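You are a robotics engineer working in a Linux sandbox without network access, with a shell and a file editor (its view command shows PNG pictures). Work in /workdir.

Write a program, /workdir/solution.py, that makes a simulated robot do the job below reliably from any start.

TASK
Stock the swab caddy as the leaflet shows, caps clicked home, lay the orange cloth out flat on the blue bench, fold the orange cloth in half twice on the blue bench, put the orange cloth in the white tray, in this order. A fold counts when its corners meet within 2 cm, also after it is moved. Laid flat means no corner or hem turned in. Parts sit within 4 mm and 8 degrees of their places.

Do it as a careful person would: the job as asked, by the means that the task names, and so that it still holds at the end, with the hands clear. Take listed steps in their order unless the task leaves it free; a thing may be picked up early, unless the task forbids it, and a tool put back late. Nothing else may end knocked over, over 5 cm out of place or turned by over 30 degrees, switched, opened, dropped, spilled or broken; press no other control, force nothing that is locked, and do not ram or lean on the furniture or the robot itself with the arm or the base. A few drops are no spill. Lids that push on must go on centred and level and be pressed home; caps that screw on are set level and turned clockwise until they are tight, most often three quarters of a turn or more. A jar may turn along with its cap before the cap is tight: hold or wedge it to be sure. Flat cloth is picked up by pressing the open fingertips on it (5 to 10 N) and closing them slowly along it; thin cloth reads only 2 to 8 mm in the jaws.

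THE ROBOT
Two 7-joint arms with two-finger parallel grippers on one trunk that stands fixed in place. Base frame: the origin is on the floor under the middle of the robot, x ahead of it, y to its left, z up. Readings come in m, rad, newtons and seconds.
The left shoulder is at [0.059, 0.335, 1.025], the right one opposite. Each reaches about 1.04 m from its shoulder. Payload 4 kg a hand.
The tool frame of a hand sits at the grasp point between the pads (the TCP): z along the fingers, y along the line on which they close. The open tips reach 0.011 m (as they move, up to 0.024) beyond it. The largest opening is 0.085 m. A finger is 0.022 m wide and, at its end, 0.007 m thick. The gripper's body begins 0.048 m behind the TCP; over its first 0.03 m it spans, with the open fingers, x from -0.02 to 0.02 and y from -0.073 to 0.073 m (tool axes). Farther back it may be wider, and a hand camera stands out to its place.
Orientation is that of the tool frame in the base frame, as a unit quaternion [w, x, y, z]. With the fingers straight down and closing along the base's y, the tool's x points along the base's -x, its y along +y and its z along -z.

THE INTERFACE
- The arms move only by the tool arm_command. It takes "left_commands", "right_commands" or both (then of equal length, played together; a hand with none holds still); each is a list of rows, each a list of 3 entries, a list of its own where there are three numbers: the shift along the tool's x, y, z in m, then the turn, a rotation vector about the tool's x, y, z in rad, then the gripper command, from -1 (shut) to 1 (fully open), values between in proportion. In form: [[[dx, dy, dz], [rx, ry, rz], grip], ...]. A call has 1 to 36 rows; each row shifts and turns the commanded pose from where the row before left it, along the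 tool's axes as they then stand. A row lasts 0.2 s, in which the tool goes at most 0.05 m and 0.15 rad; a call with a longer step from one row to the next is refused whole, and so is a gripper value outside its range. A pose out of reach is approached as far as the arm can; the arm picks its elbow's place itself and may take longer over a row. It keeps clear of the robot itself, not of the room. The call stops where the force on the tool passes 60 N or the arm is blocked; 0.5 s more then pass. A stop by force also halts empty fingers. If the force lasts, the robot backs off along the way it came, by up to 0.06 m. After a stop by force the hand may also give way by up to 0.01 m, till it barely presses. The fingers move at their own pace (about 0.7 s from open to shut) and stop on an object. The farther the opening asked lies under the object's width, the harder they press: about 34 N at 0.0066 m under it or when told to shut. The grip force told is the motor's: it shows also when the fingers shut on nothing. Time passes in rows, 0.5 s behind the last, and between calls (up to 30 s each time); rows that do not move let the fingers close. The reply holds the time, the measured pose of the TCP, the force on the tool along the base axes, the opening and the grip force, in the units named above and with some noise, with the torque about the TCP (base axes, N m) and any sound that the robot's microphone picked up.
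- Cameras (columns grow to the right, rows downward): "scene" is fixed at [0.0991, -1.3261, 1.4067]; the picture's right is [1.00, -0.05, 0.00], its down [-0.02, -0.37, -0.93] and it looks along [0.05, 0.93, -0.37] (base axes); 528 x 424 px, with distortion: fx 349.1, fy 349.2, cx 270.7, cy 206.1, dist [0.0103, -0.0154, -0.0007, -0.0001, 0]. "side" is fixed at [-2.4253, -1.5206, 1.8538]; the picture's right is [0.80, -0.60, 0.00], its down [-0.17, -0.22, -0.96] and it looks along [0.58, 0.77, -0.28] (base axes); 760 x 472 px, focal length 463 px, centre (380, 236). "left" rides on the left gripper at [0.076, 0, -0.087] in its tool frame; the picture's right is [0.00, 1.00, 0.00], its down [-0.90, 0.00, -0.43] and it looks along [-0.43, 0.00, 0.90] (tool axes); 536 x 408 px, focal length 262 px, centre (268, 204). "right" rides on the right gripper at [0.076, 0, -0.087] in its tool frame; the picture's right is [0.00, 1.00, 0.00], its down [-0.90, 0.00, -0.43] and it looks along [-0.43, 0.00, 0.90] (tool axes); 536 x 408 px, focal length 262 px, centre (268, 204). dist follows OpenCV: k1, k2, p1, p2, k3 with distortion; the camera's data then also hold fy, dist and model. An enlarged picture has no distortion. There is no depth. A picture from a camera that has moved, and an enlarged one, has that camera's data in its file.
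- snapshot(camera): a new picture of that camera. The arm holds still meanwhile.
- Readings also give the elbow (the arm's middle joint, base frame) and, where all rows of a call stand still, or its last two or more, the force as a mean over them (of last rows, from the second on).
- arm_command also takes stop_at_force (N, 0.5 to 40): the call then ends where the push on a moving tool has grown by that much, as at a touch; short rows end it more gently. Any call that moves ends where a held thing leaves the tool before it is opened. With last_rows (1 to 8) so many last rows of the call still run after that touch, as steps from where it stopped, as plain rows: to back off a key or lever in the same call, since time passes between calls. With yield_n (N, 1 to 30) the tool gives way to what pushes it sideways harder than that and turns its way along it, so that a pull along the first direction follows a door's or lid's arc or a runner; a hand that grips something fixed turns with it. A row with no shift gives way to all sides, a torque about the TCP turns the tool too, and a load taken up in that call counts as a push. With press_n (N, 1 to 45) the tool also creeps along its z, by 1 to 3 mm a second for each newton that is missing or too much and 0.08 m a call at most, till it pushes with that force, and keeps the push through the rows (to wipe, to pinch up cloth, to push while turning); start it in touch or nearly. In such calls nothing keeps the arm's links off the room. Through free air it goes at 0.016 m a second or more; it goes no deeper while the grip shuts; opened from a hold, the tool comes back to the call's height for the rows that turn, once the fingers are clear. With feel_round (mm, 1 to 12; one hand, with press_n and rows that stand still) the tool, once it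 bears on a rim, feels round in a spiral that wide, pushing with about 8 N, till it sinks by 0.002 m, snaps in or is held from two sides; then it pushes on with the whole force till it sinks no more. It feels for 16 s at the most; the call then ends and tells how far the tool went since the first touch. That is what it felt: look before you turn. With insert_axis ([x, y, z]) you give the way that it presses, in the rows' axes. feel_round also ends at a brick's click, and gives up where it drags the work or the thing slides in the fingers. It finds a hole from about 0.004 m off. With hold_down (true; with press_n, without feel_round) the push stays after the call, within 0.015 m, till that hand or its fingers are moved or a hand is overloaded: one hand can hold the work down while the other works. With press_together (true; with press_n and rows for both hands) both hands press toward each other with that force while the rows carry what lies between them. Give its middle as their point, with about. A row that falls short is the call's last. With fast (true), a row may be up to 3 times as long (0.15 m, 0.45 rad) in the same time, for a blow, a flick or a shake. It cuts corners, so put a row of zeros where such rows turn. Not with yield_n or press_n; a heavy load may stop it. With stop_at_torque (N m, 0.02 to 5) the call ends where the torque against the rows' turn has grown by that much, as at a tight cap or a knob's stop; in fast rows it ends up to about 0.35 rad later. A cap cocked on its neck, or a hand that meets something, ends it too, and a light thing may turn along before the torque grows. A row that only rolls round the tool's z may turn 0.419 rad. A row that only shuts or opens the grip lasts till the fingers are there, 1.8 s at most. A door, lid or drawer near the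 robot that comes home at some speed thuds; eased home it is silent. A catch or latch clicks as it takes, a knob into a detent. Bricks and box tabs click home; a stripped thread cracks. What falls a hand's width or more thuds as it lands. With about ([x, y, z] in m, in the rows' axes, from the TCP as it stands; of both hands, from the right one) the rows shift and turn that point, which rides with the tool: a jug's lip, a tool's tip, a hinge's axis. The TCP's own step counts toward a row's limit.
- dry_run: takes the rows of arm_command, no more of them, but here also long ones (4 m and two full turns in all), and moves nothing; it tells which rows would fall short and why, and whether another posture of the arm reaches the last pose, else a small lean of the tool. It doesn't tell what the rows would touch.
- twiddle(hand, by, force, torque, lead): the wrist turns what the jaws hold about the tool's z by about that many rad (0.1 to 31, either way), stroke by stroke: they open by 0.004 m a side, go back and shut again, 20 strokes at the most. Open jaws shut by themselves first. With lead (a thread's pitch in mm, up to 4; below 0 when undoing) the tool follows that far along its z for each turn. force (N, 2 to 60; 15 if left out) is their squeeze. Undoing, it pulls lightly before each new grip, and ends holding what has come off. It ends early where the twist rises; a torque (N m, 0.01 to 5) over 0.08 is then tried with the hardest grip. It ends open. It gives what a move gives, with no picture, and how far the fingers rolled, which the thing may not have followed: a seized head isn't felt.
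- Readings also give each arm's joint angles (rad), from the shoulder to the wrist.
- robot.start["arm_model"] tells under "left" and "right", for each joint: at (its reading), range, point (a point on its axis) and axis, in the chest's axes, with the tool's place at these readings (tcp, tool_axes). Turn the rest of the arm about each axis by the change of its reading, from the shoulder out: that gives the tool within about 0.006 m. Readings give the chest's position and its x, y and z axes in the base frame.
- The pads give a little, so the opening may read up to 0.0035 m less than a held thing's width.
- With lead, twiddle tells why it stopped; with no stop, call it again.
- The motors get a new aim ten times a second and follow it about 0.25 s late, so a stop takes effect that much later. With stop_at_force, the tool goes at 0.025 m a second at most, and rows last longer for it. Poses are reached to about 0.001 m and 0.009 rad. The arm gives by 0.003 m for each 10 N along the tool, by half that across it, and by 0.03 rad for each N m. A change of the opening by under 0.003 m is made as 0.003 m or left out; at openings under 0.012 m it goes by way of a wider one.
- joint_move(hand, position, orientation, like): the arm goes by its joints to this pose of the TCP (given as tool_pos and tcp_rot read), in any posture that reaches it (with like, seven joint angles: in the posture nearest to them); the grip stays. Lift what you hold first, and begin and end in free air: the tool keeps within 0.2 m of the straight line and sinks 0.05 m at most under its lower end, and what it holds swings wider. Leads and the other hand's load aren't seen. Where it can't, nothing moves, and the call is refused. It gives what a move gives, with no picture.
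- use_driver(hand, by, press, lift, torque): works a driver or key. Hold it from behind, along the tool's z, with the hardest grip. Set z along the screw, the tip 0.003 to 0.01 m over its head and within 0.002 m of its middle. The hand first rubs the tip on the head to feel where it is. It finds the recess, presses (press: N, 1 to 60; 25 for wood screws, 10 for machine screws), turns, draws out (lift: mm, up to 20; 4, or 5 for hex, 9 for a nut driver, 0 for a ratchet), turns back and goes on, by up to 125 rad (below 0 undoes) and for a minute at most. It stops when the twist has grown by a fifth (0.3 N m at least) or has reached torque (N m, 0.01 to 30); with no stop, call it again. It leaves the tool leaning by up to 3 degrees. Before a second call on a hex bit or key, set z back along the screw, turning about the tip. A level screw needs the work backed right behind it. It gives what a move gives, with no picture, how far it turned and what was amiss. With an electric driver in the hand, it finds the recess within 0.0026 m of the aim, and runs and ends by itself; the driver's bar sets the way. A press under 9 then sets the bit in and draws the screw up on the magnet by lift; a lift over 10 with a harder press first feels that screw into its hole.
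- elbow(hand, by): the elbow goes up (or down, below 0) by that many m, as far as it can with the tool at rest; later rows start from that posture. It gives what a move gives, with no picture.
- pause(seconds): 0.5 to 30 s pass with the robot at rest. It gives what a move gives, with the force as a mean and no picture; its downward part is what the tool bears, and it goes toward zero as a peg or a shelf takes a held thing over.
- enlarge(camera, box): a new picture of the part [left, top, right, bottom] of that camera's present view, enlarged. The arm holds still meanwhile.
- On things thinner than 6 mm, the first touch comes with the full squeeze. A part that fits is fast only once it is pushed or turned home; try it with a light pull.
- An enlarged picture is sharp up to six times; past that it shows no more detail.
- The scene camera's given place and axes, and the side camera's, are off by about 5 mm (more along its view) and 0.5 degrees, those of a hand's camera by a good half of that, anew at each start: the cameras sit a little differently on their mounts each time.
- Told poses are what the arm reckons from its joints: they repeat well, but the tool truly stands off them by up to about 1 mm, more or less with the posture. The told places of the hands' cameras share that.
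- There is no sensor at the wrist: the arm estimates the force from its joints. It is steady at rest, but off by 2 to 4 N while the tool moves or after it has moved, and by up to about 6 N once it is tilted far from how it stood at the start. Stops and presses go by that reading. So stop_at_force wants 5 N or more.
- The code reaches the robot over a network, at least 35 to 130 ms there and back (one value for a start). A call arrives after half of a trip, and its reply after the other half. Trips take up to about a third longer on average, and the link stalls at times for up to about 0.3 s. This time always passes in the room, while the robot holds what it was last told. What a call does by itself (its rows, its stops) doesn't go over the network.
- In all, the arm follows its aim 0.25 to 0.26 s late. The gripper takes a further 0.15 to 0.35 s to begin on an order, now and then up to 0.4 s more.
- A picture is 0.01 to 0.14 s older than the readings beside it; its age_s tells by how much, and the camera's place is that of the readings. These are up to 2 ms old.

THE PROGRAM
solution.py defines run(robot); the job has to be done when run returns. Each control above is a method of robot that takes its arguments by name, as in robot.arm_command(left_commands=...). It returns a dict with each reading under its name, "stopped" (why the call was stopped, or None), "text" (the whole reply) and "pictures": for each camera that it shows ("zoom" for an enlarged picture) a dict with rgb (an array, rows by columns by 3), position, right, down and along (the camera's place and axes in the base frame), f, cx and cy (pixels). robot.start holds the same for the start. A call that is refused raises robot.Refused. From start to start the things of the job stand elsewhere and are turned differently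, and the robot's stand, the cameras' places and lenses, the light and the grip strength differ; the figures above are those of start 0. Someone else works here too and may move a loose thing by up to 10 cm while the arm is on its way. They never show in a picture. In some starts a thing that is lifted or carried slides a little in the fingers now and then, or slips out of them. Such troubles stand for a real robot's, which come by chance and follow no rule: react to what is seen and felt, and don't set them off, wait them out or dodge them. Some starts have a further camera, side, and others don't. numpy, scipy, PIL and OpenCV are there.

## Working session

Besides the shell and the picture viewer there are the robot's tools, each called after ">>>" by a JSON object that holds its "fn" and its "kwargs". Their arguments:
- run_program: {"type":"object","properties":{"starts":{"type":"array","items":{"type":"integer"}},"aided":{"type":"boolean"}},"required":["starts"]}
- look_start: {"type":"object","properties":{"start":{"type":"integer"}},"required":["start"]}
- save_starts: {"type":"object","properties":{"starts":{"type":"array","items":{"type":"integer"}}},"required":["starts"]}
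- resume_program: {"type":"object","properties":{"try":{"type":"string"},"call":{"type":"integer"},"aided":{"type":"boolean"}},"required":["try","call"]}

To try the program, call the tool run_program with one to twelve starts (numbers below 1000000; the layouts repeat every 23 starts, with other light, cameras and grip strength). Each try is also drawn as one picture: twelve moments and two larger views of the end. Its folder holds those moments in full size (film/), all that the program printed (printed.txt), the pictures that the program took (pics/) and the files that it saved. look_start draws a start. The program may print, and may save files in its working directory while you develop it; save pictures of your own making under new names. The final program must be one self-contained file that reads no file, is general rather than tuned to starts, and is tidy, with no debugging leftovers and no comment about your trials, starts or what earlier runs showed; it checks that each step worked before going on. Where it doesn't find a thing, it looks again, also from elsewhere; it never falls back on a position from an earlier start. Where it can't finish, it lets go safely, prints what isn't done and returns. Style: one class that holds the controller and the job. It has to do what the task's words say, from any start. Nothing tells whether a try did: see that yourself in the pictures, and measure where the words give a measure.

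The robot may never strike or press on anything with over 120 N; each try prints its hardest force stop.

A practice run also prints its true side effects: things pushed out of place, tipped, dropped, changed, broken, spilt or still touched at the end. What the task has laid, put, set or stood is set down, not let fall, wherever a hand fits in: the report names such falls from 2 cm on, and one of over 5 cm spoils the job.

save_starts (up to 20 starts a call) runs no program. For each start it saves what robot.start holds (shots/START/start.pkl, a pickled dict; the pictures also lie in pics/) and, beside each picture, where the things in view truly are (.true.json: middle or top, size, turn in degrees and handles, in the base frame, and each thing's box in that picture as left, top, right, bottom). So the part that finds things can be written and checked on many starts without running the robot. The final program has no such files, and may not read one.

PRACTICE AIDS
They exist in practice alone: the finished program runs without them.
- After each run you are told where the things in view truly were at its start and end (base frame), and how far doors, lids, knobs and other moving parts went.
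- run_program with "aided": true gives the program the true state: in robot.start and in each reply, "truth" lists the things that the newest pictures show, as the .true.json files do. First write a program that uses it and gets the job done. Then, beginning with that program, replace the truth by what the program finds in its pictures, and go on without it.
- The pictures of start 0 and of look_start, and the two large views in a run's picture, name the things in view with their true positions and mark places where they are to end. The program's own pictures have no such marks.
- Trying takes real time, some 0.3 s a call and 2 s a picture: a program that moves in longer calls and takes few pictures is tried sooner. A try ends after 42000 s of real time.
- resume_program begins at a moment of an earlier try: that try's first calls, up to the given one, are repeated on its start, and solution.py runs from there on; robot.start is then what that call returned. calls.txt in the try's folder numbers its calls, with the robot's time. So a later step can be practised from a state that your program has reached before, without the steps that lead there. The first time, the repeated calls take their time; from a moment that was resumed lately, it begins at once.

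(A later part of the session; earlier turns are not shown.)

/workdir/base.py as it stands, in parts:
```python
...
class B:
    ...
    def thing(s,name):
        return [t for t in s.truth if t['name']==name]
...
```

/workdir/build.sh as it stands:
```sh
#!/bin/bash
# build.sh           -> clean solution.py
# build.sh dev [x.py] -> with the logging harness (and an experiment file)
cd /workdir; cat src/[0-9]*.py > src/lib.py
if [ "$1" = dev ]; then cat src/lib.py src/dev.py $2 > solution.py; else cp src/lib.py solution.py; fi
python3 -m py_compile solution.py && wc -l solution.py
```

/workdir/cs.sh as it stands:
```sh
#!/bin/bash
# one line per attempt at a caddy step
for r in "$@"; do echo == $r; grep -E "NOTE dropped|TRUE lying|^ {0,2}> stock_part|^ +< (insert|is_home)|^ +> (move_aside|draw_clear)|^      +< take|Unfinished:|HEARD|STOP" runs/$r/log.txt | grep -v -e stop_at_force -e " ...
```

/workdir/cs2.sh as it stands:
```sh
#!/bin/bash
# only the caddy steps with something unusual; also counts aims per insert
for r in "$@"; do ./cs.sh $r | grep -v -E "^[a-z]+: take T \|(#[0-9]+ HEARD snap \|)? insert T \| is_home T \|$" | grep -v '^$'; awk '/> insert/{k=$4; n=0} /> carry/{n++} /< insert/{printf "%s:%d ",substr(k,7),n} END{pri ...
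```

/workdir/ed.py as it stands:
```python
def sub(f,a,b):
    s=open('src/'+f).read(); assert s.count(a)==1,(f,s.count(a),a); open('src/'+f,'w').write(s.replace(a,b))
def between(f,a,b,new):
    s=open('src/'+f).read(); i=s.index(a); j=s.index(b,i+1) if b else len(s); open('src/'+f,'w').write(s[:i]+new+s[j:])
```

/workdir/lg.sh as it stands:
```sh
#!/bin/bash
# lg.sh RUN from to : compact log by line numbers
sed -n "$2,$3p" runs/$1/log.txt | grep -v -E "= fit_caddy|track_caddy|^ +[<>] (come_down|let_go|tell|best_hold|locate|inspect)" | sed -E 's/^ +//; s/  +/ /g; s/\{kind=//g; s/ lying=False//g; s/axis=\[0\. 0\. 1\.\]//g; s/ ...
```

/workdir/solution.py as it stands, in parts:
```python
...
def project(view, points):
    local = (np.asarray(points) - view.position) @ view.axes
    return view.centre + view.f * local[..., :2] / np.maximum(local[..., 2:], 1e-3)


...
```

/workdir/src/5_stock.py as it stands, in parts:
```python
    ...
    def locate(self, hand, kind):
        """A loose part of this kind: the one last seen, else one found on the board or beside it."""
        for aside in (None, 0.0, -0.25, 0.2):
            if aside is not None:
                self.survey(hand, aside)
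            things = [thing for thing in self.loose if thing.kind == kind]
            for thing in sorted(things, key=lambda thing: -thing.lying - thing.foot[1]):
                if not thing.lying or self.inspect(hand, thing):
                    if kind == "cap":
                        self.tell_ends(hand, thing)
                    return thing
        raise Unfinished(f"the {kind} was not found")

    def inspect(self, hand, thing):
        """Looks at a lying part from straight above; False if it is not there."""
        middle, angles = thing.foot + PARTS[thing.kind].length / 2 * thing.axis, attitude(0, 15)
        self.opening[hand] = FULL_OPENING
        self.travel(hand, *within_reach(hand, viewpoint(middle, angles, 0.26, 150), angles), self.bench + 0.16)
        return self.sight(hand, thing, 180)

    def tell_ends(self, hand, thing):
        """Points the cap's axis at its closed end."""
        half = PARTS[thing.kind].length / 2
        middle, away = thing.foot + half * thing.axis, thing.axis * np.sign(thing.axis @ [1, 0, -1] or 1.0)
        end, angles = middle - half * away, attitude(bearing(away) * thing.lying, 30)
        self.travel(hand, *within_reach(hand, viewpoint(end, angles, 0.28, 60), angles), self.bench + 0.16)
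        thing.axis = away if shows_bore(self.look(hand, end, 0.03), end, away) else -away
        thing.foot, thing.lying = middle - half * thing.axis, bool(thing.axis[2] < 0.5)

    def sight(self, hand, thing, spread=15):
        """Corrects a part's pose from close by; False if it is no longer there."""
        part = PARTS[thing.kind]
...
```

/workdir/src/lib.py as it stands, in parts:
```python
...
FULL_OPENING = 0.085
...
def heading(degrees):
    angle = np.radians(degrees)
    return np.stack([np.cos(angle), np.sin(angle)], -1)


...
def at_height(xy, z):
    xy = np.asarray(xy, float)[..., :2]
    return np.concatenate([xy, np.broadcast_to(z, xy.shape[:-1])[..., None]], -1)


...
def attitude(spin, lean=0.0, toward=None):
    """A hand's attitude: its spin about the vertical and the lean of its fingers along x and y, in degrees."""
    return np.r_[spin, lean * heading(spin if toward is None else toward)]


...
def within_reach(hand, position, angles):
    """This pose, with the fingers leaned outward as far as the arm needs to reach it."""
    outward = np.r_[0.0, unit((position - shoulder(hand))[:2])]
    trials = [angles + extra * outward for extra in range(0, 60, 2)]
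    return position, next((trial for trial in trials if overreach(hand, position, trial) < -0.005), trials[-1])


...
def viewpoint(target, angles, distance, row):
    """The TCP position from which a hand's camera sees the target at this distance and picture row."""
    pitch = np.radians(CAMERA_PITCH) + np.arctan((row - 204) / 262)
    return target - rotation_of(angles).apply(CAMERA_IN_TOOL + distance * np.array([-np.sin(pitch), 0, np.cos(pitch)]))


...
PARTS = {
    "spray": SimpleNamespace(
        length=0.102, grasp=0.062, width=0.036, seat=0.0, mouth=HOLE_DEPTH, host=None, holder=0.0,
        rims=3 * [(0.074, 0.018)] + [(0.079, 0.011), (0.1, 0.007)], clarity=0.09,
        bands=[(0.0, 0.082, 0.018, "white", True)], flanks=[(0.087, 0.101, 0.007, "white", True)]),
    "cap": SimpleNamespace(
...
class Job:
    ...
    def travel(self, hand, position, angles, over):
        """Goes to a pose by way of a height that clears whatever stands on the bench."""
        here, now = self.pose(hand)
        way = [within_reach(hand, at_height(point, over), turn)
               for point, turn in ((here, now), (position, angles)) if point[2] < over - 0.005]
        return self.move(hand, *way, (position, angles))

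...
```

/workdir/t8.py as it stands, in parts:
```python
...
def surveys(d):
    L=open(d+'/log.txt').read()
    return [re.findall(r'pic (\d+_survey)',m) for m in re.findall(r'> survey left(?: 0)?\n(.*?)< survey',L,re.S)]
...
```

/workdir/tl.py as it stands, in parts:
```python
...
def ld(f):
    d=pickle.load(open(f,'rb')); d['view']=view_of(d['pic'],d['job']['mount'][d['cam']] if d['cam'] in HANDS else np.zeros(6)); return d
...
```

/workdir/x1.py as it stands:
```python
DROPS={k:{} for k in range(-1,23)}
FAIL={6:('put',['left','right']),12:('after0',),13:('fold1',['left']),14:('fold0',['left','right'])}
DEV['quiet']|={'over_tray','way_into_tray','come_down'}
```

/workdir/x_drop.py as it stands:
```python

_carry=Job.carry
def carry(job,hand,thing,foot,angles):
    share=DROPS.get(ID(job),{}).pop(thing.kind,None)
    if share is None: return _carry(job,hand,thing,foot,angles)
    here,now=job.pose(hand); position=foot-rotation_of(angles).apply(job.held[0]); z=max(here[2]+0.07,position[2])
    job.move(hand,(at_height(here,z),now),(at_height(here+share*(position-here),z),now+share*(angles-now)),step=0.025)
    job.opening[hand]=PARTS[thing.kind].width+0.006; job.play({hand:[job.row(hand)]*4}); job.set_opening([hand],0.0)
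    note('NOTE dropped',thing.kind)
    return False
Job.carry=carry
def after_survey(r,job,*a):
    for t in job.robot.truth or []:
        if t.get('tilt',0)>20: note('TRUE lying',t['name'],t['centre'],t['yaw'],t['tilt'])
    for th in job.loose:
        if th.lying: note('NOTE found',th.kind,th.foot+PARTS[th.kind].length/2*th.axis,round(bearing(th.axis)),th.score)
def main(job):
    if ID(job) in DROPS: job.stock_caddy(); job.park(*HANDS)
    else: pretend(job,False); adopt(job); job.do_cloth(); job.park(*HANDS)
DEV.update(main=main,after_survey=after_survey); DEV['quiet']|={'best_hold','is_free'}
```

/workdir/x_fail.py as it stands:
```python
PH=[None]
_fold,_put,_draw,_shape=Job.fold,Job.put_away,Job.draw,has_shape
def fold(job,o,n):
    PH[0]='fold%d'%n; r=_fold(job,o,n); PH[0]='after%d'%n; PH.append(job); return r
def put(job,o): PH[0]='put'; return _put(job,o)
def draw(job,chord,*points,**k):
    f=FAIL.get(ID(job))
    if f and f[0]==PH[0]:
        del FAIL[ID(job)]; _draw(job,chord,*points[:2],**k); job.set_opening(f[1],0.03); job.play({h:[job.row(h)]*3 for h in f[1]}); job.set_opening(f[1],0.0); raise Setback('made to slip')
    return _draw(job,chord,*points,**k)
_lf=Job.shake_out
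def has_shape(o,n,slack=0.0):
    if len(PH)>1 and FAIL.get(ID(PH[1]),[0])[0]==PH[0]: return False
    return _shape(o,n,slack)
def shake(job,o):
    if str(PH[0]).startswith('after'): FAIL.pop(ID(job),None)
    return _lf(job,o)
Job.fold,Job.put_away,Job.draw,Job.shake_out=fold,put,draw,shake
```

```bash
cd /workdir; cp old/solution_076.py solution.py; ./cs.sh 081_start0 | cut -c1-220; grep -n -E "tell_ends|> stock_part|> set_down|< spare_place|< best_hold|< plan_transfer" runs/081_start0/log.txt | sed -E 's/ +/ /g' | cut -c1-200 | head -50
```

```text
== 081_start0

cap: spray cap (0.637, 0.397, 0.762) -75 180 | move_aside cap 0.636 0.397 T | take T |
cap: spray cap (0.636, 0.502, 0.754) 0 90 |
cap: spray cap (0.636, 0.502, 0.754) 0 90 |
cap: spray cap (0.636, 0.502, 0.754) 0 90 |
cap: spray cap (0.636, 0.502, 0.754) 0 90 |
cap: spray cap (0.636, 0.502, 0.754) 0 90 |
cap: spray cap (0.636, 0.502, 0.754) 0 90 |
cap: spray cap (0.636, 0.502, 0.754) 0 90 |
cap: spray cap (0.636, 0.502, 0.754) 0 90 |
cap: spray cap (0.636, 0.502, 0.754) 0 90 |
cap: spray cap (0.636, 0.502, 0.754) 0 90 |
cap: spray cap (0.636, 0.502, 0.754) 0 90 |<run_path>.Unfinished: cap |
1:> stock_part left cap spray
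23: > tell_ends left {kind=cap foot=[0.6368 0.3973 0.7476] axis=[0. 0. 1.] lying=False score=0.8632}
25: #12 pic 0012_tell_ends
26: < tell_ends None
30: < plan_transfer None
50: > set_down left {kind=cap foot=[0.6368 0.3973 0.7766] axis=[-0. -0. -1.] lying=True score=0.8632} [15. 33.8074 9.0587]
52: < spare_place ([0.6346 0.5021 0.7614], [ 90.1021 0.0535 -30. ])
66:> stock_part left cap spray
88: > tell_ends left {kind=cap foot=[0.6363 0.501 0.7396] axis=[0. 0. 1.] lying=False score=0.9398}
90: #36 pic 0036_tell_ends
91: < tell_ends None
95: < plan_transfer ([-0.7005 19.9985 -0.2445], [-0.7005 19.9985 -0.2445])
109:> stock_part left cap spray
131: > tell_ends left {kind=cap foot=[0.6359 0.5009 0.7396] axis=[0. 0. 1.] lying=False score=0.9336}
133: #53 pic 0053_tell_ends
134: < tell_ends None
138: < plan_transfer ([-0.6952 19.9985 -0.2426], [-0.6952 19.9985 -0.2426])
152:> stock_part left cap spray
174: > tell_ends left {kind=cap foot=[0.636 0.5008 0.7396] axis=[0. 0. 1.] lying=False score=0.9284}
176: #70 pic 0070_tell_ends
177: < tell_ends None
181: < plan_transfer ([-0.6671 19.9986 -0.2329], [-0.6671 19.9986 -0.2329])
195:> stock_part left cap spray
217: > tell_ends left {kind=cap foot=[0.6356 0.5008 0.7396] axis=[0. 0. 1.] lying=False score=0.9461}
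219: #87 pic 0087_tell_ends
220: < tell_ends None
224: < plan_transfer ([-0.6978 19.9985 -0.2436], [-0.6978 19.9985 -0.2436])
238:> stock_part left cap spray
260: > tell_ends left {kind=cap foot=[0.6362 0.501 0.7396] axis=[0. 0. 1.] lying=False score=0.9423}
262: #104 pic 0104_tell_ends
263: < tell_ends None
267: < plan_transfer ([-0.6828 19.9986 -0.2383], [-0.6828 19.9986 -0.2383])
281:> stock_part left cap spray
303: > tell_ends left {kind=cap foot=[0.6363 0.501 0.7396] axis=[0. 0. 1.] lying=False score=0.939}
305: #121 pic 0121_tell_ends
306: < tell_ends None
310: < plan_transfer ([-0.6487 19.9987 -0.2264], [-0.6487 19.9987 -0.2264])
324:> stock_part left cap spray
346: > tell_ends left {kind=cap foot=[0.6364 0.5006 0.7396] axis=[0. 0. 1.] lying=False score=0.9334}
348: #138 pic 0138_tell_ends
349: < tell_ends None
353: < plan_transfer ([-0.6875 19.9986 -0.24 ], [-0.6875 19.9986 -0.24 ])
367:> stock_part left cap spray
389: > tell_ends left {kind=cap foot=[0.6356 0.5006 0.7396] axis=[0. 0. 1.] lying=False score=0.9364}
391: #155 pic 0155_tell_ends
392: < tell_ends None
396: < plan_transfer ([-0.6709 19.9986 -0.2342], [-0.6709 19.9986 -0.2342])
410:> stock_part left cap spray
432: > tell_ends left {kind=cap foot=[0.6359 0.501 0.7396] axis=[0. 0. 1.] lying=False score=0.9444}
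434: #172 pic 0172_tell_ends
```

```bash
cd /workdir && ./lg.sh 081_start0 95 108 200; python3 - <<'E'
from ed import *
sub('5_stock.py','''                if not thing.lying or self.inspect(hand, thing):
                    if kind == "cap":
                        self.tell_ends(hand, thing)
                    return thing
''','''                if not (thing.lying or kind == "cap") or self.inspect(hand, thing):
                    return thing
''')
between('5_stock.py','    def inspect(self','    def tell_ends(','''    def inspect(self, hand, thing):
        """Looks at a fallen part or at the cap from straight above; False if it is not there.

        The cap is as wide as it is long, so only its rim tells that it stands."""
        half = PARTS[thing.kind].length / 2
        middle, angles = thing.foot + half * thing.axis, attitude(0, 15)
        self.opening[hand] = FULL_OPENING
        self.travel(hand, *within_reach(hand, viewpoint(middle, angles, 0.26, 150), angles), self.bench + 0.16)
        seen = self.sight(hand, thing, 180)
        if not seen and not thing.lying:
            thing.axis, thing.lying = at_height(heading(0), 0.0), True
            thing.foot = middle - half * thing.axis
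            seen = self.sight(hand, thing, 180)
        if seen and thing.kind == "cap":
            self.tell_ends(hand, thing)
        return seen

''')
E
python3 sh.py 081_start0 3 0.6 10 42 tell_ends,sight; ./build.sh dev "x_cl.py x_res.py"
```

```text
< plan_transfer ([-0.7005 19.9985 -0.2445], [-0.7005 19.9985 -0.2445])
> take cap foot=[0.6363 0.501 0.7396]  s=0.9398} [-0.7005 19.9985 -0.2445]
#37 t1522.0 l [0.6335, 0.5015, 0.8994] F[-0.4, 1.3, 0.8] op 0.0387 
> sight cap foot=[0.6363 0.501 0.7396]  s=0.9398}
#39 pic 0039_sight
= find_rim (cap) None
< sight False
< take False
#40 t1524.1 l [0.633, 0.5016, 0.8999] F[-0.6, 0.9, 0.4] op 0.0387 
#41 t1525.1 l [0.6331, 0.5018, 0.9198] F[-0.5, 1.0, -0.4] op 0.0387 
< transfer False
< stock_part False
1940 solution.py
```

View /workdir/v/m.png

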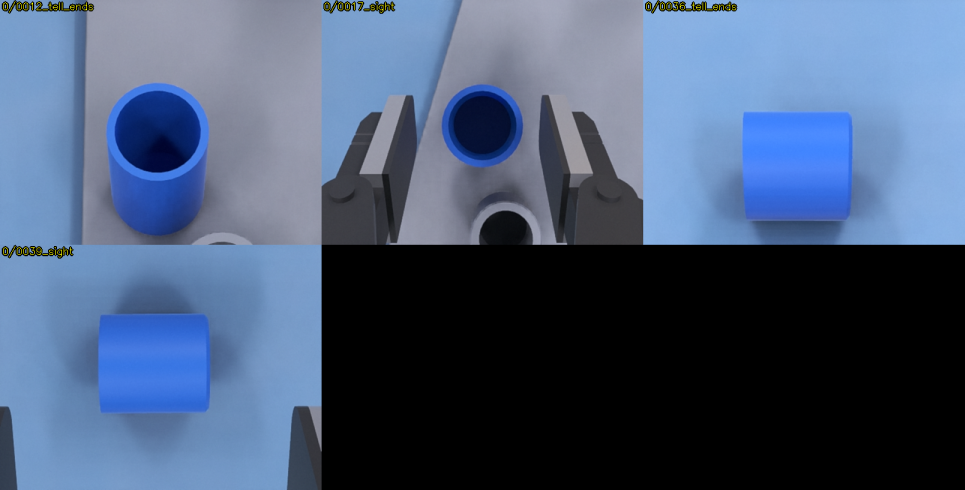

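>>> {"fn": "resume_program", "kwargs": {"try": "072_start0", "call": 627, "aided": true}}

```text
start 0: the program ran to its end; ended at 1597 s after 90 calls; force stops 0; side effects: none; picture: runs/082_start0/film.png
truly, at the start (base frame, m): alcohol spray middle [0.685, 0.375, 0.799], turned -90.0 degrees; swab tube middle [0.6, 0.375, 0.785], turned -90.0 degrees; swab tube middle [0.6, 0.325, 0.785], turned -90.0 degrees; inspection torch middle [0.685, 0.25, 0.79], turned -90.0 degrees; die brush middle [0.689, 0.19, 0.754], turned -90.0 degrees; test strip vial middle [0.733, 0.33, 0.776], turned -90.0 degrees; spray cap middle [0.685, 0.312, 0.762], turned -90.0 degrees; test swab middle [0.599, 0.258, 0.786], turned -90.0 degrees; test swab middle [0.602, 0.204, 0.786], turned -90.0 degrees; orange cloth middle [0.745, -0.081, 0.76], its own corners [[0.823, -0.037, 0.741], [0.801, -0.12, 0.741], [0.777, -0.109, 0.786], [0.709, 0.019, 0.741]], 24% lying open; blue bench top [0.81, 0.05, 0.74], turned -90.0 degrees; white tray top [0.756, -0.316, 0.744], turned -116.0 degrees; caddy board middle [0.71, 0.29, 0.769], turned -90.0 degrees; swab caddy middle [0.81, 0.29, 0.765], turned -90.0 degrees
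truly, at the end (base frame, m): alcohol spray middle [0.812, 0.361, 0.805], turned -105.0 degrees; swab tube middle [0.826, 0.308, 0.791], turned -90.0 degrees; swab tube middle [0.825, 0.262, 0.791], turned -92.0 degrees; inspection torch middle [0.686, 0.253, 0.79], turned -91.0 degrees; die brush middle [0.688, 0.194, 0.754], turned -91.0 degrees; test strip vial middle [0.735, 0.333, 0.776], turned -91.0 degrees; spray cap middle [0.812, 0.361, 0.847], turned 94.0 degrees; test swab middle [0.826, 0.308, 0.811], turned 44.0 degrees; test swab middle [0.825, 0.262, 0.811], turned -97.0 degrees; orange cloth middle [0.745, -0.081, 0.76], its own corners [[0.823, -0.037, 0.741], [0.801, -0.12, 0.741], [0.777, -0.109, 0.786], [0.709, 0.019, 0.741]], 24% lying open; white tray top [0.756, -0.316, 0.744], turned -116.0 degrees; swab caddy middle [0.812, 0.292, 0.765], turned -91.0 degrees; caddy board middle [0.711, 0.293, 0.769], turned -91.0 degrees; caddy leaflet middle [1.007, 0.407, 0.873], turned -89.0 degrees; cloth tray middle [0.756, -0.316, 0.752], turned -116.0 degrees; pink mailer left inner wall middle [0.785, 0.324, 0.501], turned to 0.0 degrees (shut 90.0, open 0.0)
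truly, parts that move: pink mailer left inner wall turns from 90 (shut) to 0 (open) degrees: 0 at the start, 0 to 0 on the way, 0 at the end; pink mailer left outer wall turns from 90 (shut) to 0 (open) degrees: -0 at the start, -0 to -0 on the way, -0 at the end
```

```bash
cd /workdir && ./cs.sh 082_start0 | cut -c1-200; sed -i '1s/.*/DROPS={1:{"cap":0.15,"vial":0.3},4:{"swab":0.3,"torch":0.2},8:{"tube":0.2,"cap":0.3},11:{"swab":0.15,"brush":0.4},13:{"tube":0.35,"vial":0.1},16:{"spray":0.2,"cap":0.1},19:{"swab":0.4,"cap":0.25},21:{"torch":0.35,"tube":0.1}}/' x1.py; ./build.sh dev "x_cl.py x1.py x_drop.py x_fail.py"; awk 'length>120' src/lib.py | wc -l
```

```text
== 082_start0

cap: spray cap (0.637, 0.397, 0.762) -75 180 | move_aside cap 0.636 0.396 T | take T |
cap: spray cap (0.634, 0.5, 0.754) 0 90 | insert T | is_home T |#84 HEARD snap | insert T | is_home T |
1971 solution.py
0
```

>>> {"fn": "run_program", "kwargs": {"starts": [1,4,8,11,13,16,19,21], "aided": true}}

```text
start 1: the program ran to its end; ended at 478 s after 374 calls; force stops 0; side effects: none; picture: runs/083_start1/film.png
truly, at the start (base frame, m): alcohol spray middle [0.685, 0.375, 0.799], turned -90.0 degrees; swab tube middle [0.6, 0.375, 0.785], turned -90.0 degrees; swab tube middle [0.6, 0.325, 0.785], turned -90.0 degrees; inspection torch middle [0.685, 0.25, 0.79], turned -90.0 degrees; die brush middle [0.689, 0.19, 0.754], turned -90.0 degrees; test strip vial middle [0.733, 0.33, 0.776], turned -90.0 degrees; spray cap middle [0.685, 0.312, 0.762], turned -90.0 degrees; test swab middle [0.6, 0.257, 0.786], turned -90.0 degrees; test swab middle [0.603, 0.204, 0.786], turned -90.0 degrees; orange cloth middle [0.745, -0.082, 0.76], its own corners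 [[0.823, -0.037, 0.741], [0.801, -0.12, 0.741], [0.777, -0.111, 0.785], [0.708, 0.019, 0.741]], 24% lying open; blue bench top [0.81, 0.05, 0.74], turned -90.0 degrees; white tray top [0.743, -0.4, 0.744], turned -65.0 degrees; caddy board middle [0.71, 0.29, 0.769], turned -90.0 degrees; swab caddy middle [0.81, 0.29, 0.765], turned -90.0 degrees; cloth tray middle [0.743, -0.4, 0.752], turned -65.0 degrees
truly, at the end (base frame, m): alcohol spray middle [0.809, 0.357, 0.805], turned -90.0 degrees; swab tube middle [0.824, 0.305, 0.791], turned -90.0 degrees; swab tube middle [0.824, 0.259, 0.791], turned -89.0 degrees; inspection torch middle [0.825, 0.214, 0.796], turned -90.0 degrees; die brush middle [0.788, 0.235, 0.805], turned -89.0 degrees; test strip vial middle [0.789, 0.282, 0.782], turned -90.0 degrees; spray cap middle [0.809, 0.357, 0.847], turned -94.0 degrees; test swab middle [0.824, 0.305, 0.811], turned -90.0 degrees; test swab middle [0.824, 0.259, 0.811], turned -90.0 degrees; orange cloth middle [0.745, -0.082, 0.76], its own corners [[0.823, -0.037, 0.741], [0.801, -0.12, 0.741], [0.777, -0.111, 0.785], [0.708, 0.019, 0.741]], 24% lying open; blue bench top [0.81, 0.05, 0.74], turned -90.0 degrees; white tray top [0.743, -0.4, 0.744], turned -65.0 degrees; caddy board middle [0.71, 0.288, 0.769], turned -90.0 degrees; cloth tray middle [0.743, -0.4, 0.752], turned -65.0 degrees; swab caddy middle [0.81, 0.289, 0.765], turned -90.0 degrees
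truly, parts that move: pink mailer front wall turns from 90 (shut) to 0 (open) degrees: 0 at the start, 0 to 0 on the way, 0 at the end

start 4: the program ran to its end; ended at 590 s after 443 calls; force stops 0; side effects: none; picture: runs/083_start4/film.png
truly, at the start (base frame, m): alcohol spray middle [0.685, 0.375, 0.799], turned -90.0 degrees; swab tube middle [0.6, 0.375, 0.785], turned -90.0 degrees; swab tube middle [0.6, 0.325, 0.785], turned -90.0 degrees; inspection torch middle [0.685, 0.25, 0.79], turned -90.0 degrees; die brush middle [0.689, 0.19, 0.754], turned -90.0 degrees; test strip vial middle [0.733, 0.33, 0.776], turned -90.0 degrees; spray cap middle [0.685, 0.312, 0.762], turned -90.0 degrees; test swab middle [0.6, 0.257, 0.786], turned -90.0 degrees; test swab middle [0.603, 0.204, 0.786], turned -90.0 degrees; orange cloth middle [0.745, -0.082, 0.76], its own corners [[0.823, -0.037, 0.741], [0.801, -0.12, 0.741], [0.777, -0.111, 0.785], [0.708, 0.019, 0.741]], 24% lying open; blue bench top [0.81, 0.05, 0.74], turned -90.0 degrees; white tray top [0.777, -0.335, 0.744], turned -87.0 degrees; caddy board middle [0.71, 0.29, 0.769], turned -90.0 degrees; swab caddy middle [0.81, 0.29, 0.765], turned -90.0 degrees; cloth tray middle [0.777, -0.335, 0.752], turned -87.0 degrees
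truly, at the end (base frame, m): alcohol spray middle [0.809, 0.357, 0.805], turned -91.0 degrees; swab tube middle [0.824, 0.304, 0.791], turned -90.0 degrees; swab tube middle [0.824, 0.259, 0.791], turned -89.0 degrees; inspection torch middle [0.824, 0.212, 0.796], turned -89.0 degrees; die brush middle [0.788, 0.235, 0.805], turned -90.0 degrees; test strip vial middle [0.789, 0.282, 0.782], turned -89.0 degrees; spray cap middle [0.809, 0.357, 0.847], turned -91.0 degrees; test swab middle [0.824, 0.304, 0.811], turned 174.0 degrees; test swab middle [0.824, 0.259, 0.811], turned -96.0 degrees; orange cloth middle [0.745, -0.082, 0.76], its own corners [[0.823, -0.037, 0.741], [0.801, -0.12, 0.741], [0.777, -0.111, 0.785], [0.708, 0.019, 0.741]], 24% lying open; blue bench top [0.81, 0.05, 0.74], turned -90.0 degrees; white tray top [0.777, -0.335, 0.744], turned -87.0 degrees; caddy board middle [0.71, 0.288, 0.769], turned -89.0 degrees; cloth tray middle [0.777, -0.335, 0.752], turned -87.0 degrees; swab caddy middle [0.81, 0.289, 0.765], turned -90.0 degrees
truly, parts that move: pink mailer left inner wall turns from 90 (shut) to 0 (open) degrees: 0 at the start, 0 to 0 on the way, 0 at the end; pink mailer left outer wall turns from 90 (shut) to 0 (open) degrees: -0 at the start, -0 to -0 on the way, -0 at the end; pink mailer lid turns from 90 (shut) to 0 (open) degrees: -0 at the start, -0 to -0 on the way, -0 at the end; pink mailer right outer wall turns from 90 (shut) to 0 (open) degrees: -0 at the start, -0 to -0 on the way, -0 at the end

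start 8: the program ran to its end; ended at 482 s after 382 calls; force stops 0; side effects: none; picture: runs/083_start8/film.png
truly, at the start (base frame, m): alcohol spray middle [0.685, 0.375, 0.799], turned -90.0 degrees; swab tube middle [0.6, 0.375, 0.785], turned -90.0 degrees; swab tube middle [0.6, 0.325, 0.785], turned -90.0 degrees; inspection torch middle [0.685, 0.25, 0.79], turned -90.0 degrees; die brush middle [0.689, 0.19, 0.754], turned -90.0 degrees; test strip vial middle [0.733, 0.33, 0.776], turned -90.0 degrees; spray cap middle [0.685, 0.312, 0.762], turned -90.0 degrees; test swab middle [0.599, 0.258, 0.786], turned -90.0 degrees; test swab middle [0.602, 0.204, 0.786], turned -90.0 degrees; orange cloth middle [0.745, -0.081, 0.76], its own corners [[0.823, -0.037, 0.741], [0.801, -0.12, 0.741], [0.777, -0.111, 0.785], [0.708, 0.019, 0.741]], 24% lying open; blue bench top [0.81, 0.05, 0.74], turned -90.0 degrees; white tray top [0.74, -0.351, 0.744], turned -75.0 degrees
truly, at the end (base frame, m): alcohol spray middle [0.808, 0.357, 0.805], turned -89.0 degrees; swab tube middle [0.823, 0.306, 0.791], turned -91.0 degrees; swab tube middle [0.823, 0.26, 0.791], turned -90.0 degrees; inspection torch middle [0.824, 0.213, 0.796], turned -90.0 degrees; die brush middle [0.787, 0.237, 0.805], turned -90.0 degrees; test strip vial middle [0.788, 0.282, 0.782], turned -90.0 degrees; spray cap middle [0.808, 0.357, 0.847], turned -53.0 degrees; test swab middle [0.823, 0.306, 0.811], turned -91.0 degrees; test swab middle [0.823, 0.26, 0.811], turned -90.0 degrees; orange cloth middle [0.745, -0.081, 0.76], its own corners [[0.823, -0.037, 0.741], [0.801, -0.12, 0.741], [0.777, -0.111, 0.785], [0.708, 0.019, 0.741]], 24% lying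 open; blue bench top [0.81, 0.05, 0.74], turned -90.0 degrees; white tray top [0.74, -0.351, 0.744], turned -75.0 degrees; caddy board middle [0.71, 0.289, 0.769], turned -90.0 degrees; cloth tray middle [0.74, -0.351, 0.752], turned -75.0 degrees; swab caddy middle [0.809, 0.289, 0.765], turned -90.0 degrees
truly, parts that move: pink mailer left inner wall turns from 90 (shut) to 0 (open) degrees: 0 at the start, 0 to 0 on the way, 0 at the end; pink mailer left front ear turns from 90 (shut) to 0 (open) degrees: -0 at the start, -0 to -0 on the way, -0 at the end; pink mailer left outer wall turns from 90 (shut) to 0 (open) degrees: -0 at the start, -0 to -0 on the way, -0 at the end; pink mailer front wall turns from 90 (shut) to 0 (open) degrees: 0 at the start, 0 to 0 on the way, 0 at the end

start 11: the program ran to its end; ended at 608 s after 425 calls; force stops 0; side effects: none; picture: runs/083_start11/film.png
truly, at the start (base frame, m): alcohol spray middle [0.685, 0.375, 0.799], turned -90.0 degrees; swab tube middle [0.6, 0.375, 0.785], turned -90.0 degrees; swab tube middle [0.6, 0.325, 0.785], turned -90.0 degrees; inspection torch middle [0.685, 0.25, 0.79], turned -90.0 degrees; die brush middle [0.689, 0.19, 0.754], turned -90.0 degrees; test strip vial middle [0.733, 0.33, 0.776], turned -90.0 degrees; spray cap middle [0.685, 0.312, 0.762], turned -90.0 degrees; test swab middle [0.6, 0.257, 0.786], turned -90.0 degrees; test swab middle [0.603, 0.204, 0.786], turned -90.0 degrees; orange cloth middle [0.745, -0.082, 0.76], its own corners [[0.823, -0.037, 0.741], [0.801, -0.12, 0.741], [0.777, -0.111, 0.785], [0.708, 0.019, 0.741]], 24% lying open; blue bench top [0.81, 0.05, 0.74], turned -90.0 degrees; white tray top [0.741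, -0.379, 0.744], turned -114.0 degrees
truly, at the end (base frame, m): alcohol spray middle [0.809, 0.357, 0.805], turned -90.0 degrees; swab tube middle [0.823, 0.305, 0.791], turned -89.0 degrees; swab tube middle [0.824, 0.259, 0.791], turned -91.0 degrees; inspection torch middle [0.825, 0.213, 0.796], turned -89.0 degrees; die brush middle [0.789, 0.235, 0.804], turned -180.0 degrees; test strip vial middle [0.789, 0.281, 0.782], turned -89.0 degrees; spray cap middle [0.809, 0.357, 0.847], turned -90.0 degrees; test swab middle [0.823, 0.305, 0.811], turned 149.0 degrees; test swab middle [0.824, 0.259, 0.811], turned -90.0 degrees; orange cloth middle [0.745, -0.082, 0.76], its own corners [[0.823, -0.037, 0.741], [0.801, -0.12, 0.741], [0.777, -0.111, 0.785], [0.708, 0.019, 0.741]], 24% lying open; blue bench top [0.81, 0.05, 0.74], turned -90.0 degrees; white tray top [0.741, -0.379, 0.744], turned -114.0 degrees; caddy board middle [0.71, 0.288, 0.769], turned -90.0 degrees; cloth tray middle [0.741, -0.379, 0.752], turned -114.0 degrees; swab caddy middle [0.81, 0.289, 0.765], turned -90.0 degrees
truly, parts that move: pink mailer left inner wall turns from 90 (shut) to 0 (open) degrees: 0 at the start, 0 to 0 on the way, 0 at the end; pink mailer left front ear turns from 90 (shut) to 0 (open) degrees: -0 at the start, -0 to -0 on the way, -0 at the end; pink mailer left outer wall turns from 90 (shut) to 0 (open) degrees: -0 at the start, -0 to -0 on the way, -0 at the end; pink mailer front wall turns from 90 (shut) to 0 (open) degrees: 0 at the start, 0 to 0 on the way, 0 at the end; pink mailer right front ear turns from 90 (shut) to 0 (open) degrees: -0 at the start, -0 to -0 on the way, -0 at the end

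start 13: the program ran to its end; ended at 175 s after 122 calls; force stops 0; side effects: none; picture: runs/083_start13/film.png
truly, at the start (base frame, m): alcohol spray middle [0.685, 0.375, 0.799], turned -90.0 degrees; swab tube middle [0.6, 0.375, 0.785], turned -90.0 degrees; swab tube middle [0.6, 0.325, 0.785], turned -90.0 degrees; inspection torch middle [0.685, 0.25, 0.79], turned -90.0 degrees; die brush middle [0.689, 0.19, 0.754], turned -90.0 degrees; test strip vial middle [0.733, 0.33, 0.776], turned -90.0 degrees; spray cap middle [0.685, 0.312, 0.762], turned -90.0 degrees; test swab middle [0.599, 0.258, 0.786], turned -90.0 degrees; test swab middle [0.602, 0.204, 0.786], turned -90.0 degrees; orange cloth middle [0.745, -0.081, 0.76], its own corners [[0.823, -0.037, 0.741], [0.801, -0.12, 0.741], [0.777, -0.111, 0.785], [0.708, 0.019, 0.741]], 24% lying open; blue bench top [0.81, 0.05, 0.74], turned -90.0 degrees; white tray top [0.665, -0.369, 0.744], turned -94.0 degrees; caddy board middle [0.71, 0.29, 0.769], turned -90.0 degrees; swab caddy middle [0.81, 0.29, 0.765], turned -90.0 degrees
truly, at the end (base frame, m): alcohol spray middle [0.685, 0.375, 0.799], turned -90.0 degrees; swab tube middle [0.673, 0.35, 0.785], turned -91.0 degrees; swab tube middle [0.824, 0.306, 0.791], turned -90.0 degrees; inspection torch middle [0.685, 0.25, 0.79], turned -90.0 degrees; die brush middle [0.689, 0.19, 0.754], turned -90.0 degrees; test strip vial middle [0.733, 0.33, 0.776], turned -90.0 degrees; spray cap middle [0.685, 0.312, 0.762], turned -90.0 degrees; test swab middle [0.599, 0.258, 0.786], turned -90.0 degrees; test swab middle [0.602, 0.204, 0.786], turned -90.0 degrees; orange cloth middle [0.745, -0.081, 0.76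], its own corners [[0.823, -0.037, 0.741], [0.801, -0.12, 0.741], [0.777, -0.111, 0.785], [0.708, 0.019, 0.741]], 24% lying open; blue bench top [0.81, 0.05, 0.74], turned -90.0 degrees; white tray top [0.665, -0.369, 0.744], turned -94.0 degrees; cloth tray middle [0.665, -0.369, 0.752], turned -94.0 degrees; caddy board middle [0.71, 0.29, 0.769], turned -90.0 degrees

start 16: the program ran to its end; ended at 500 s after 382 calls; force stops 0; side effects: none; picture: runs/083_start16/film.png
truly, at the start (base frame, m): alcohol spray middle [0.685, 0.375, 0.799], turned -90.0 degrees; swab tube middle [0.6, 0.375, 0.785], turned -90.0 degrees; swab tube middle [0.6, 0.325, 0.785], turned -90.0 degrees; inspection torch middle [0.685, 0.25, 0.79], turned -90.0 degrees; die brush middle [0.689, 0.19, 0.754], turned -90.0 degrees; test strip vial middle [0.733, 0.33, 0.776], turned -90.0 degrees; spray cap middle [0.685, 0.312, 0.762], turned -90.0 degrees; test swab middle [0.6, 0.257, 0.786], turned -90.0 degrees; test swab middle [0.603, 0.204, 0.786], turned -90.0 degrees; orange cloth middle [0.745, -0.082, 0.76], its own corners [[0.823, -0.037, 0.741], [0.801, -0.12, 0.741], [0.777, -0.111, 0.785], [0.708, 0.019, 0.741]], 24% lying open; blue bench top [0.81, 0.05, 0.74], turned -90.0 degrees; white tray top [0.704, -0.366, 0.744], turned -114.0 degrees
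truly, at the end (base frame, m): alcohol spray middle [0.809, 0.357, 0.805], turned -92.0 degrees; swab tube middle [0.824, 0.305, 0.791], turned -90.0 degrees; swab tube middle [0.824, 0.259, 0.791], turned -89.0 degrees; inspection torch middle [0.824, 0.213, 0.796], turned -89.0 degrees; die brush middle [0.788, 0.235, 0.805], turned -90.0 degrees; test strip vial middle [0.789, 0.282, 0.782], turned -90.0 degrees; spray cap middle [0.809, 0.357, 0.847], turned -94.0 degrees; test swab middle [0.824, 0.305, 0.811], turned -89.0 degrees; test swab middle [0.824, 0.259, 0.811], turned -90.0 degrees; orange cloth middle [0.745, -0.082, 0.76], its own corners [[0.823, -0.037, 0.741], [0.801, -0.12, 0.741], [0.777, -0.111, 0.785], [0.708, 0.019, 0.741]], 24% lying open; blue bench top [0.81, 0.05, 0.74], turned -90.0 degrees; white tray top [0.704, -0.366, 0.744], turned -114.0 degrees; caddy board middle [0.71, 0.288, 0.769], turned -90.0 degrees; cloth tray middle [0.704, -0.366, 0.752], turned -114.0 degrees; swab caddy middle [0.81, 0.289, 0.765], turned -90.0 degrees
truly, parts that move: pink mailer left outer wall turns from 90 (shut) to 0 (open) degrees: -0 at the start, -0 to -0 on the way, -0 at the end; pink mailer front wall turns from 90 (shut) to 0 (open) degrees: 0 at the start, 0 to 0 on the way, 0 at the end

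start 19: the program ran to its end; ended at 1148 s after 789 calls; force stops 0; side effects: none; picture: runs/083_start19/film.png
truly, at the start (base frame, m): alcohol spray middle [0.685, 0.375, 0.799], turned -90.0 degrees; swab tube middle [0.6, 0.375, 0.785], turned -90.0 degrees; swab tube middle [0.6, 0.325, 0.785], turned -90.0 degrees; inspection torch middle [0.685, 0.25, 0.79], turned -90.0 degrees; die brush middle [0.689, 0.19, 0.754], turned -90.0 degrees; test strip vial middle [0.733, 0.33, 0.776], turned -90.0 degrees; spray cap middle [0.685, 0.312, 0.762], turned -90.0 degrees; test swab middle [0.6, 0.257, 0.786], turned -90.0 degrees; test swab middle [0.603, 0.204, 0.786], turned -90.0 degrees; orange cloth middle [0.745, -0.082, 0.76], its own corners [[0.823, -0.037, 0.741], [0.801, -0.12, 0.741], [0.777, -0.111, 0.785], [0.708, 0.019, 0.741]], 24% lying open; blue bench top [0.81, 0.05, 0.74], turned -90.0 degrees; white tray top [0.756, -0.354, 0.744], turned -109.0 degrees
truly, at the end (base frame, m): alcohol spray middle [0.811, 0.357, 0.805], turned -103.0 degrees; swab tube middle [0.824, 0.305, 0.791], turned -91.0 degrees; swab tube middle [0.825, 0.259, 0.791], turned -89.0 degrees; inspection torch middle [0.825, 0.213, 0.796], turned -89.0 degrees; die brush middle [0.789, 0.236, 0.804], turned -89.0 degrees; test strip vial middle [0.79, 0.282, 0.782], turned -77.0 degrees; spray cap middle [0.811, 0.357, 0.847], turned 11.0 degrees; test swab middle [0.825, 0.259, 0.811], turned 105.0 degrees; test swab middle [0.824, 0.305, 0.811], turned -90.0 degrees; orange cloth middle [0.745, -0.082, 0.76], its own corners [[0.823, -0.037, 0.741], [0.801, -0.12, 0.741], [0.777, -0.111, 0.785], [0.708, 0.019, 0.741]], 24% lying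 open; blue bench top [0.81, 0.05, 0.74], turned -90.0 degrees; white tray top [0.756, -0.354, 0.744], turned -109.0 degrees; caddy board middle [0.71, 0.288, 0.769], turned -89.0 degrees; cloth tray middle [0.756, -0.354, 0.752], turned -109.0 degrees; swab caddy middle [0.81, 0.289, 0.765], turned -89.0 degrees
truly, parts that move: pink mailer left inner wall turns from 90 (shut) to 0 (open) degrees: 0 at the start, 0 to 0 on the way, 0 at the end; pink mailer right outer wall turns from 90 (shut) to 0 (open) degrees: -0 at the start, -0 to -0 on the way, -0 at the end

start 21: the program ran to its end; ended at 450 s after 356 calls; force stops 0; side effects: none; picture: runs/083_start21/film.png
truly, at the start (base frame, m): alcohol spray middle [0.685, 0.375, 0.799], turned -90.0 degrees; swab tube middle [0.6, 0.375, 0.785], turned -90.0 degrees; swab tube middle [0.6, 0.325, 0.785], turned -90.0 degrees; inspection torch middle [0.685, 0.25, 0.79], turned -90.0 degrees; die brush middle [0.689, 0.19, 0.754], turned -90.0 degrees; test strip vial middle [0.733, 0.33, 0.776], turned -90.0 degrees; spray cap middle [0.685, 0.312, 0.762], turned -90.0 degrees; test swab middle [0.599, 0.258, 0.786], turned -90.0 degrees; test swab middle [0.602, 0.204, 0.786], turned -90.0 degrees; orange cloth middle [0.745, -0.081, 0.76], its own corners [[0.823, -0.037, 0.741], [0.801, -0.12, 0.741], [0.777, -0.111, 0.785], [0.708, 0.019, 0.741]], 24% lying open; blue bench top [0.81, 0.05, 0.74], turned -90.0 degrees; white tray top [0.689, -0.409, 0.744], turned -104.0 degrees; caddy board middle [0.71, 0.29, 0.769], turned -90.0 degrees; swab caddy middle [0.81, 0.29, 0.765], turned -90.0 degrees
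truly, at the end (base frame, m): alcohol spray middle [0.808, 0.358, 0.805], turned -89.0 degrees; swab tube middle [0.823, 0.306, 0.791], turned -89.0 degrees; swab tube middle [0.824, 0.26, 0.791], turned -89.0 degrees; inspection torch middle [0.824, 0.214, 0.796], turned -89.0 degrees; die brush middle [0.787, 0.236, 0.804], turned -90.0 degrees; test strip vial middle [0.788, 0.283, 0.782], turned -88.0 degrees; spray cap middle [0.808, 0.358, 0.847], turned -90.0 degrees; test swab middle [0.823, 0.306, 0.811], turned -107.0 degrees; test swab middle [0.824, 0.26, 0.811], turned -92.0 degrees; orange cloth middle [0.745, -0.081, 0.76], its own corners [[0.823, -0.037, 0.741], [0.801, -0.12, 0.741], [0.777, -0.111, 0.785], [0.708, 0.019, 0.741]], 24% lying open; blue bench top [0.81, 0.05, 0.74], turned -90.0 degrees; white tray top [0.689, -0.409, 0.744], turned -104.0 degrees; caddy board middle [0.71, 0.288, 0.769], turned -89.0 degrees; cloth tray middle [0.689, -0.409, 0.752], turned -104.0 degrees; swab caddy middle [0.809, 0.29, 0.765], turned -89.0 degrees
truly, parts that move: pink mailer left inner wall turns from 90 (shut) to 0 (open) degrees: 0 at the start, 0 to 0 on the way, 0 at the end; pink mailer left outer wall turns from 90 (shut) to 0 (open) degrees: -0 at the start, -0 to -0 on the way, -0 at the end
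```

```bash
cd /workdir && cp old/solution_076.py solution.py; ./cs2.sh 083_start{1,4,8,11,13,16,19,21} | cut -c1-200; tail -45 runs/083_start13/log.txt | sed -E 's/ +/ /g' | cut -c1-160; python3 - <<'E'
from t8 import *
d='runs/083_start13'; S=surveys(d)[-1]; print(S)
ims=[]
for g in S:
    D=ld(f'{d}/{g}.pkl'); v=D['view']; c=project(v,np.array([0.673,0.35,0.786])).astype(int)
    h=90; im=v.rgb[max(c[1]-h,0):c[1]+h,max(c[0]-h,0):c[0]+h]; ims.append(cv2.resize(im,(450,450),interpolation=cv2.INTER_CUBIC))
cv2.imwrite('v/m.png',np.hstack(ims)[...,::-1])
E
```

```text
== 083_start1
cap: take T |#215 HEARD thud | NOTE dropped cap | insert F | is_home F |
vial: take T | NOTE dropped vial | insert F | is_home F |
tube:2 tube:2 swab:1 swab:1 spray:1 cap:1 cap:1 torch:1 vial:1 vial:1 brush:1 
== 083_start4
swab: take T |#135 HEARD thud | NOTE dropped swab | insert F | is_home F |
swab: test swab (0.649, 0.297, 0.757) -154 90 | draw_clear swab 0.667 0.261 T |
swab: test swab (0.651, 0.298, 0.757) -154 90 | move_aside swab 0.667 0.261 T | take T |
swab: test swab (0.701, 0.09, 0.749) -89 90 | take T | insert T | is_home T | take T |#238 HEARD snap | insert T | is_home T |
torch: take T | NOTE dropped torch | insert F | is_home F |
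tube:1 tube:4 swab:1 swab:1 swab:1 swab:1 spray:1 cap:1 torch:1 torch:1 vial:1 brush:1 
== 083_start8
tube: take T | NOTE dropped tube | insert F | is_home F |
cap: take T |#238 HEARD thud | NOTE dropped cap | insert F | is_home F |
cap: spray cap (0.627, 0.392, 0.762) 114 90 | take T | insert T | is_home T | take T |#300 HEARD snap | insert T | is_home T |
tube:1 tube:1 tube:2 swab:1 swab:1 spray:1 cap:1 cap:1 cap:1 torch:1 vial:1 brush:1 
== 083_start11
swab: take T |#106 HEARD thud | NOTE dropped swab | insert F | is_home F |
swab: test swab (0.618, 0.293, 0.757) 70 90 | draw_clear swab 0.655 0.280 T |
swab: test swab (0.62, 0.293, 0.757) 70 90 | draw_clear swab 0.657 0.279 T |
swab: test swab (0.607, 0.267, 0.757) -119 90 | take T | insert T | is_home T | take T |#200 HEARD snap | insert T | is_home T |
brush: take T | NOTE dropped brush | insert F | is_home F |
brush: move_aside brush 0.687 0.226 T | take T |
tube:1 tube:1 swab:1 swab:1 swab:1 swab:1 spray:1 cap:1 torch:1 vial:1 brush:1 brush:1 
== 083_start13
tube: take T | NOTE dropped tube | insert F | is_home F |
tube:<run_path>.Unfinished: the tube was not found |
tube:1 tube:1 
== 083_start16
spray: take T | NOTE dropped spray | insert F | is_home F |
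cap: take T |#254 HEARD thud | NOTE dropped cap | insert F | is_home F |
tube:1 tube:4 swab:1 swab:1 spray:1 spray:1 cap:1 cap:1 torch:1 vial:1 brush:1 
== 083_start19
swab: take T |#142 HEARD thud | NOTE dropped swab | insert F | is_home F |
swab: test swab (0.651, 0.284, 0.757) -104 90 | move_aside torch 0.686 0.248 F | take T |
swab: test swab (0.651, 0.284, 0.757) -104 90 | move_aside swab 0.691 0.275 T | take T |
swab: test swab (0.688, 0.45, 0.749) 179 91 | move_aside swab 0.692 0.478 T | take F |
swab: test swab (0.688, 0.45, 0.749) 179 91 | move_aside swab 0.692 0.478 T | take F |
swab:#245 HEARD thud | test swab (0.681, 0.556, 0.749) -178 90 | move_aside swab 0.683 0.529 T | take F |#267 HEARD thud |
swab: test swab (0.686, 0.441, 0.75) -178 92 | take T |#305 HEARD snap | insert T | is_home T |
swab: move_aside swab 0.685 0.475 T | take F |
swab: test swab (0.686, 0.441, 0.75) -178 92 | move_aside swab 0.685 0.475 T | take F |
swab: test swab (0.686, 0.441, 0.75) -178 92 | test swab (0.686, 0.441, 0.75) -178 92 | test swab (0.686, 0.441, 0.75) -178 92 | take T | insert T | is_home T | take T | insert T | is_home T |
cap: take T |#460 HEARD thud | NOTE dropped cap | insert F | is_home F |
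cap: spray cap (0.548, 0.276, 0.759) -60 158 | move_aside cap 0.548 0.290 T | take F |
cap: spray cap (0.548, 0.276, 0.759) -60 158 | move_aside cap 0.549 0.291 T | take F |
cap: spray cap (0.548, 0.276, 0.759) -60 158 | draw_clear cap 0.548 0.291 T |
cap: spray cap (0.548, 0.276, 0.759) -60 158 | draw_clear cap 0.548 0.290 T |
cap: spray cap (0.548, 0.276, 0.759) -60 158 | draw_clear cap 0.548 0.291 T |
cap: spray cap (0.548, 0.276, 0.759) -60 158 | draw_clear cap 0.547 0.290 T |
cap: spray cap (0.548, 0.276, 0.759) -60 158 | take T | insert F | is_home F |
cap: spray cap (0.599, 0.086, 0.754) 9 180 | move_aside cap 0.600 0.085 T | take T |
cap: spray cap (0.606, 0.479, 0.754) -91 90 | take T | insert T | is_home T |
tube:2 tube:4 swab:1 swab:1 swab:1 swab:1 spray:1 cap:1 cap:3 cap:1 torch:1 vial:1 brush:1 
== 083_start21
tube: take T | NOTE dropped tube | insert F | is_home F |
torch: take T | NOTE dropped torch | insert F | is_home F |
tube:1 tube:1 tube:1 swab:1 swab:1 spray:1 cap:1 torch:1 torch:1 vial:1 brush:1 
 = find_part (spray, True) {kind=spray foot=[0.6897 0.4022 0.7653] axis=[-0.104 -0.9946 0. ] lying=True score=0.4526}
 = find_part (cap, False) {kind=cap foot=[0.6855 0.311 0.7473] axis=[0. 0. 1.] lying=False score=0.4797}
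 = find_part (cap, True) {kind=cap foot=[0.6852 0.3302 0.7608] axis=[ 0.0453 -0.999 0. ] lying=True score=0.4617}
 = find_part (brush, False) {kind=brush foot=[0.5051 0.3834 0.7393] axis=[0. 0. 1.] lying=False score=0.3939}
 = find_part (brush, True) {kind=brush foot=[0.5998 0.6464 0.7458] axis=[0.0846 0.9964 0. ] lying=True score=0.4314}
 = find_part (swab, False) {kind=swab foot=[0.5995 0.256 0.7473] axis=[0. 0. 1.] lying=False score=0.5997}
 = find_part (swab, True) {kind=swab foot=[0.5616 0.2828 0.7563] axis=[ 0.4905 -0.8715 0. ] lying=True score=0.3085}
 = find_part (swab, False) {kind=swab foot=[0.6063 0.225 0.7473] axis=[0. 0. 1.] lying=False score=0.1241}
 = find_part (swab, True) {kind=swab foot=[0.527 0.4143 0.7483] axis=[-0.2193 -0.9757 0. ] lying=True score=0.1608}
 = find_part (vial, False) {kind=vial foot=[0.7345 0.3295 0.7473] axis=[0. 0. 1.] lying=False score=0.8025}
 = find_part (vial, True) {kind=vial foot=[0.7258 0.3554 0.7588] axis=[ 0.3077 -0.9515 0. ] lying=True score=0.3361}
 = find_part (torch, False) {kind=torch foot=[0.685 0.248 0.7473] axis=[0. 0. 1.] lying=False score=0.407}
 = find_part (torch, True) {kind=torch foot=[0.6068 0.3015 0.7608] axis=[-0.0494 0.9988 0. ] lying=True score=0.3308}
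 = find_part (tube, False) {kind=tube foot=[0.851 0.3 0.7813] axis=[0. 0. 1.] lying=False score=0.263}
 = find_part (tube, True) {kind=tube foot=[0.5719 0.4159 0.7558] axis=[-0.0338 -0.9994 0. ] lying=True score=0.4404}
 < survey None
 TRUE lying die brush (0.689, 0.19, 0.754) -90 90
Traceback (most recent call last):
 File "solution.py", line 1890, in run
 try: DEV.get('main', Job.run)(job)
 ~~~~~~~~~~~~~~~~~~~~~~~~^^^^^
 File "solution.py", line 1951, in main
 if ID(job) in DROPS: job.stock_caddy(); job.park(*HANDS)
 ~~~~~~~~~~~~~~~^^
 File "solution.py", line 1874, in g
 try: r = f(*a, **k)
 ~^^^^^^^^^
 File "solution.py", line 1354, in stock_caddy
 if not any(self.stock_part(hand, kind, hole) for _ in range(12)):
 ~~~^^^^^^^^^^^^^^^^^^^^^^^^^^^^^^^^^^^^^^^^^^^^^^^^^^^^^^
 File "solution.py", line 1354, in <genexpr>
 if not any(self.stock_part(hand, kind, hole) for _ in range(12)):
 ~~~~~~~~~~~~~~~^^^^^^^^^^^^^^^^^^
 File "solution.py", line 1874, in g
 try: r = f(*a, **k)
 ~^^^^^^^^^
 File "solution.py", line 1334, in stock_part
 thing = self.locate(hand, kind)
 File "solution.py", line 1874, in g
 try: r = f(*a, **k)
 ~^^^^^^^^^
 File "solution.py", line 979, in locate
 raise Unfinished(f"the {kind} was not found")
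<run_path>.Unfinished: the tube was not found

['0098_survey', '0101_survey', '0104_survey']
```

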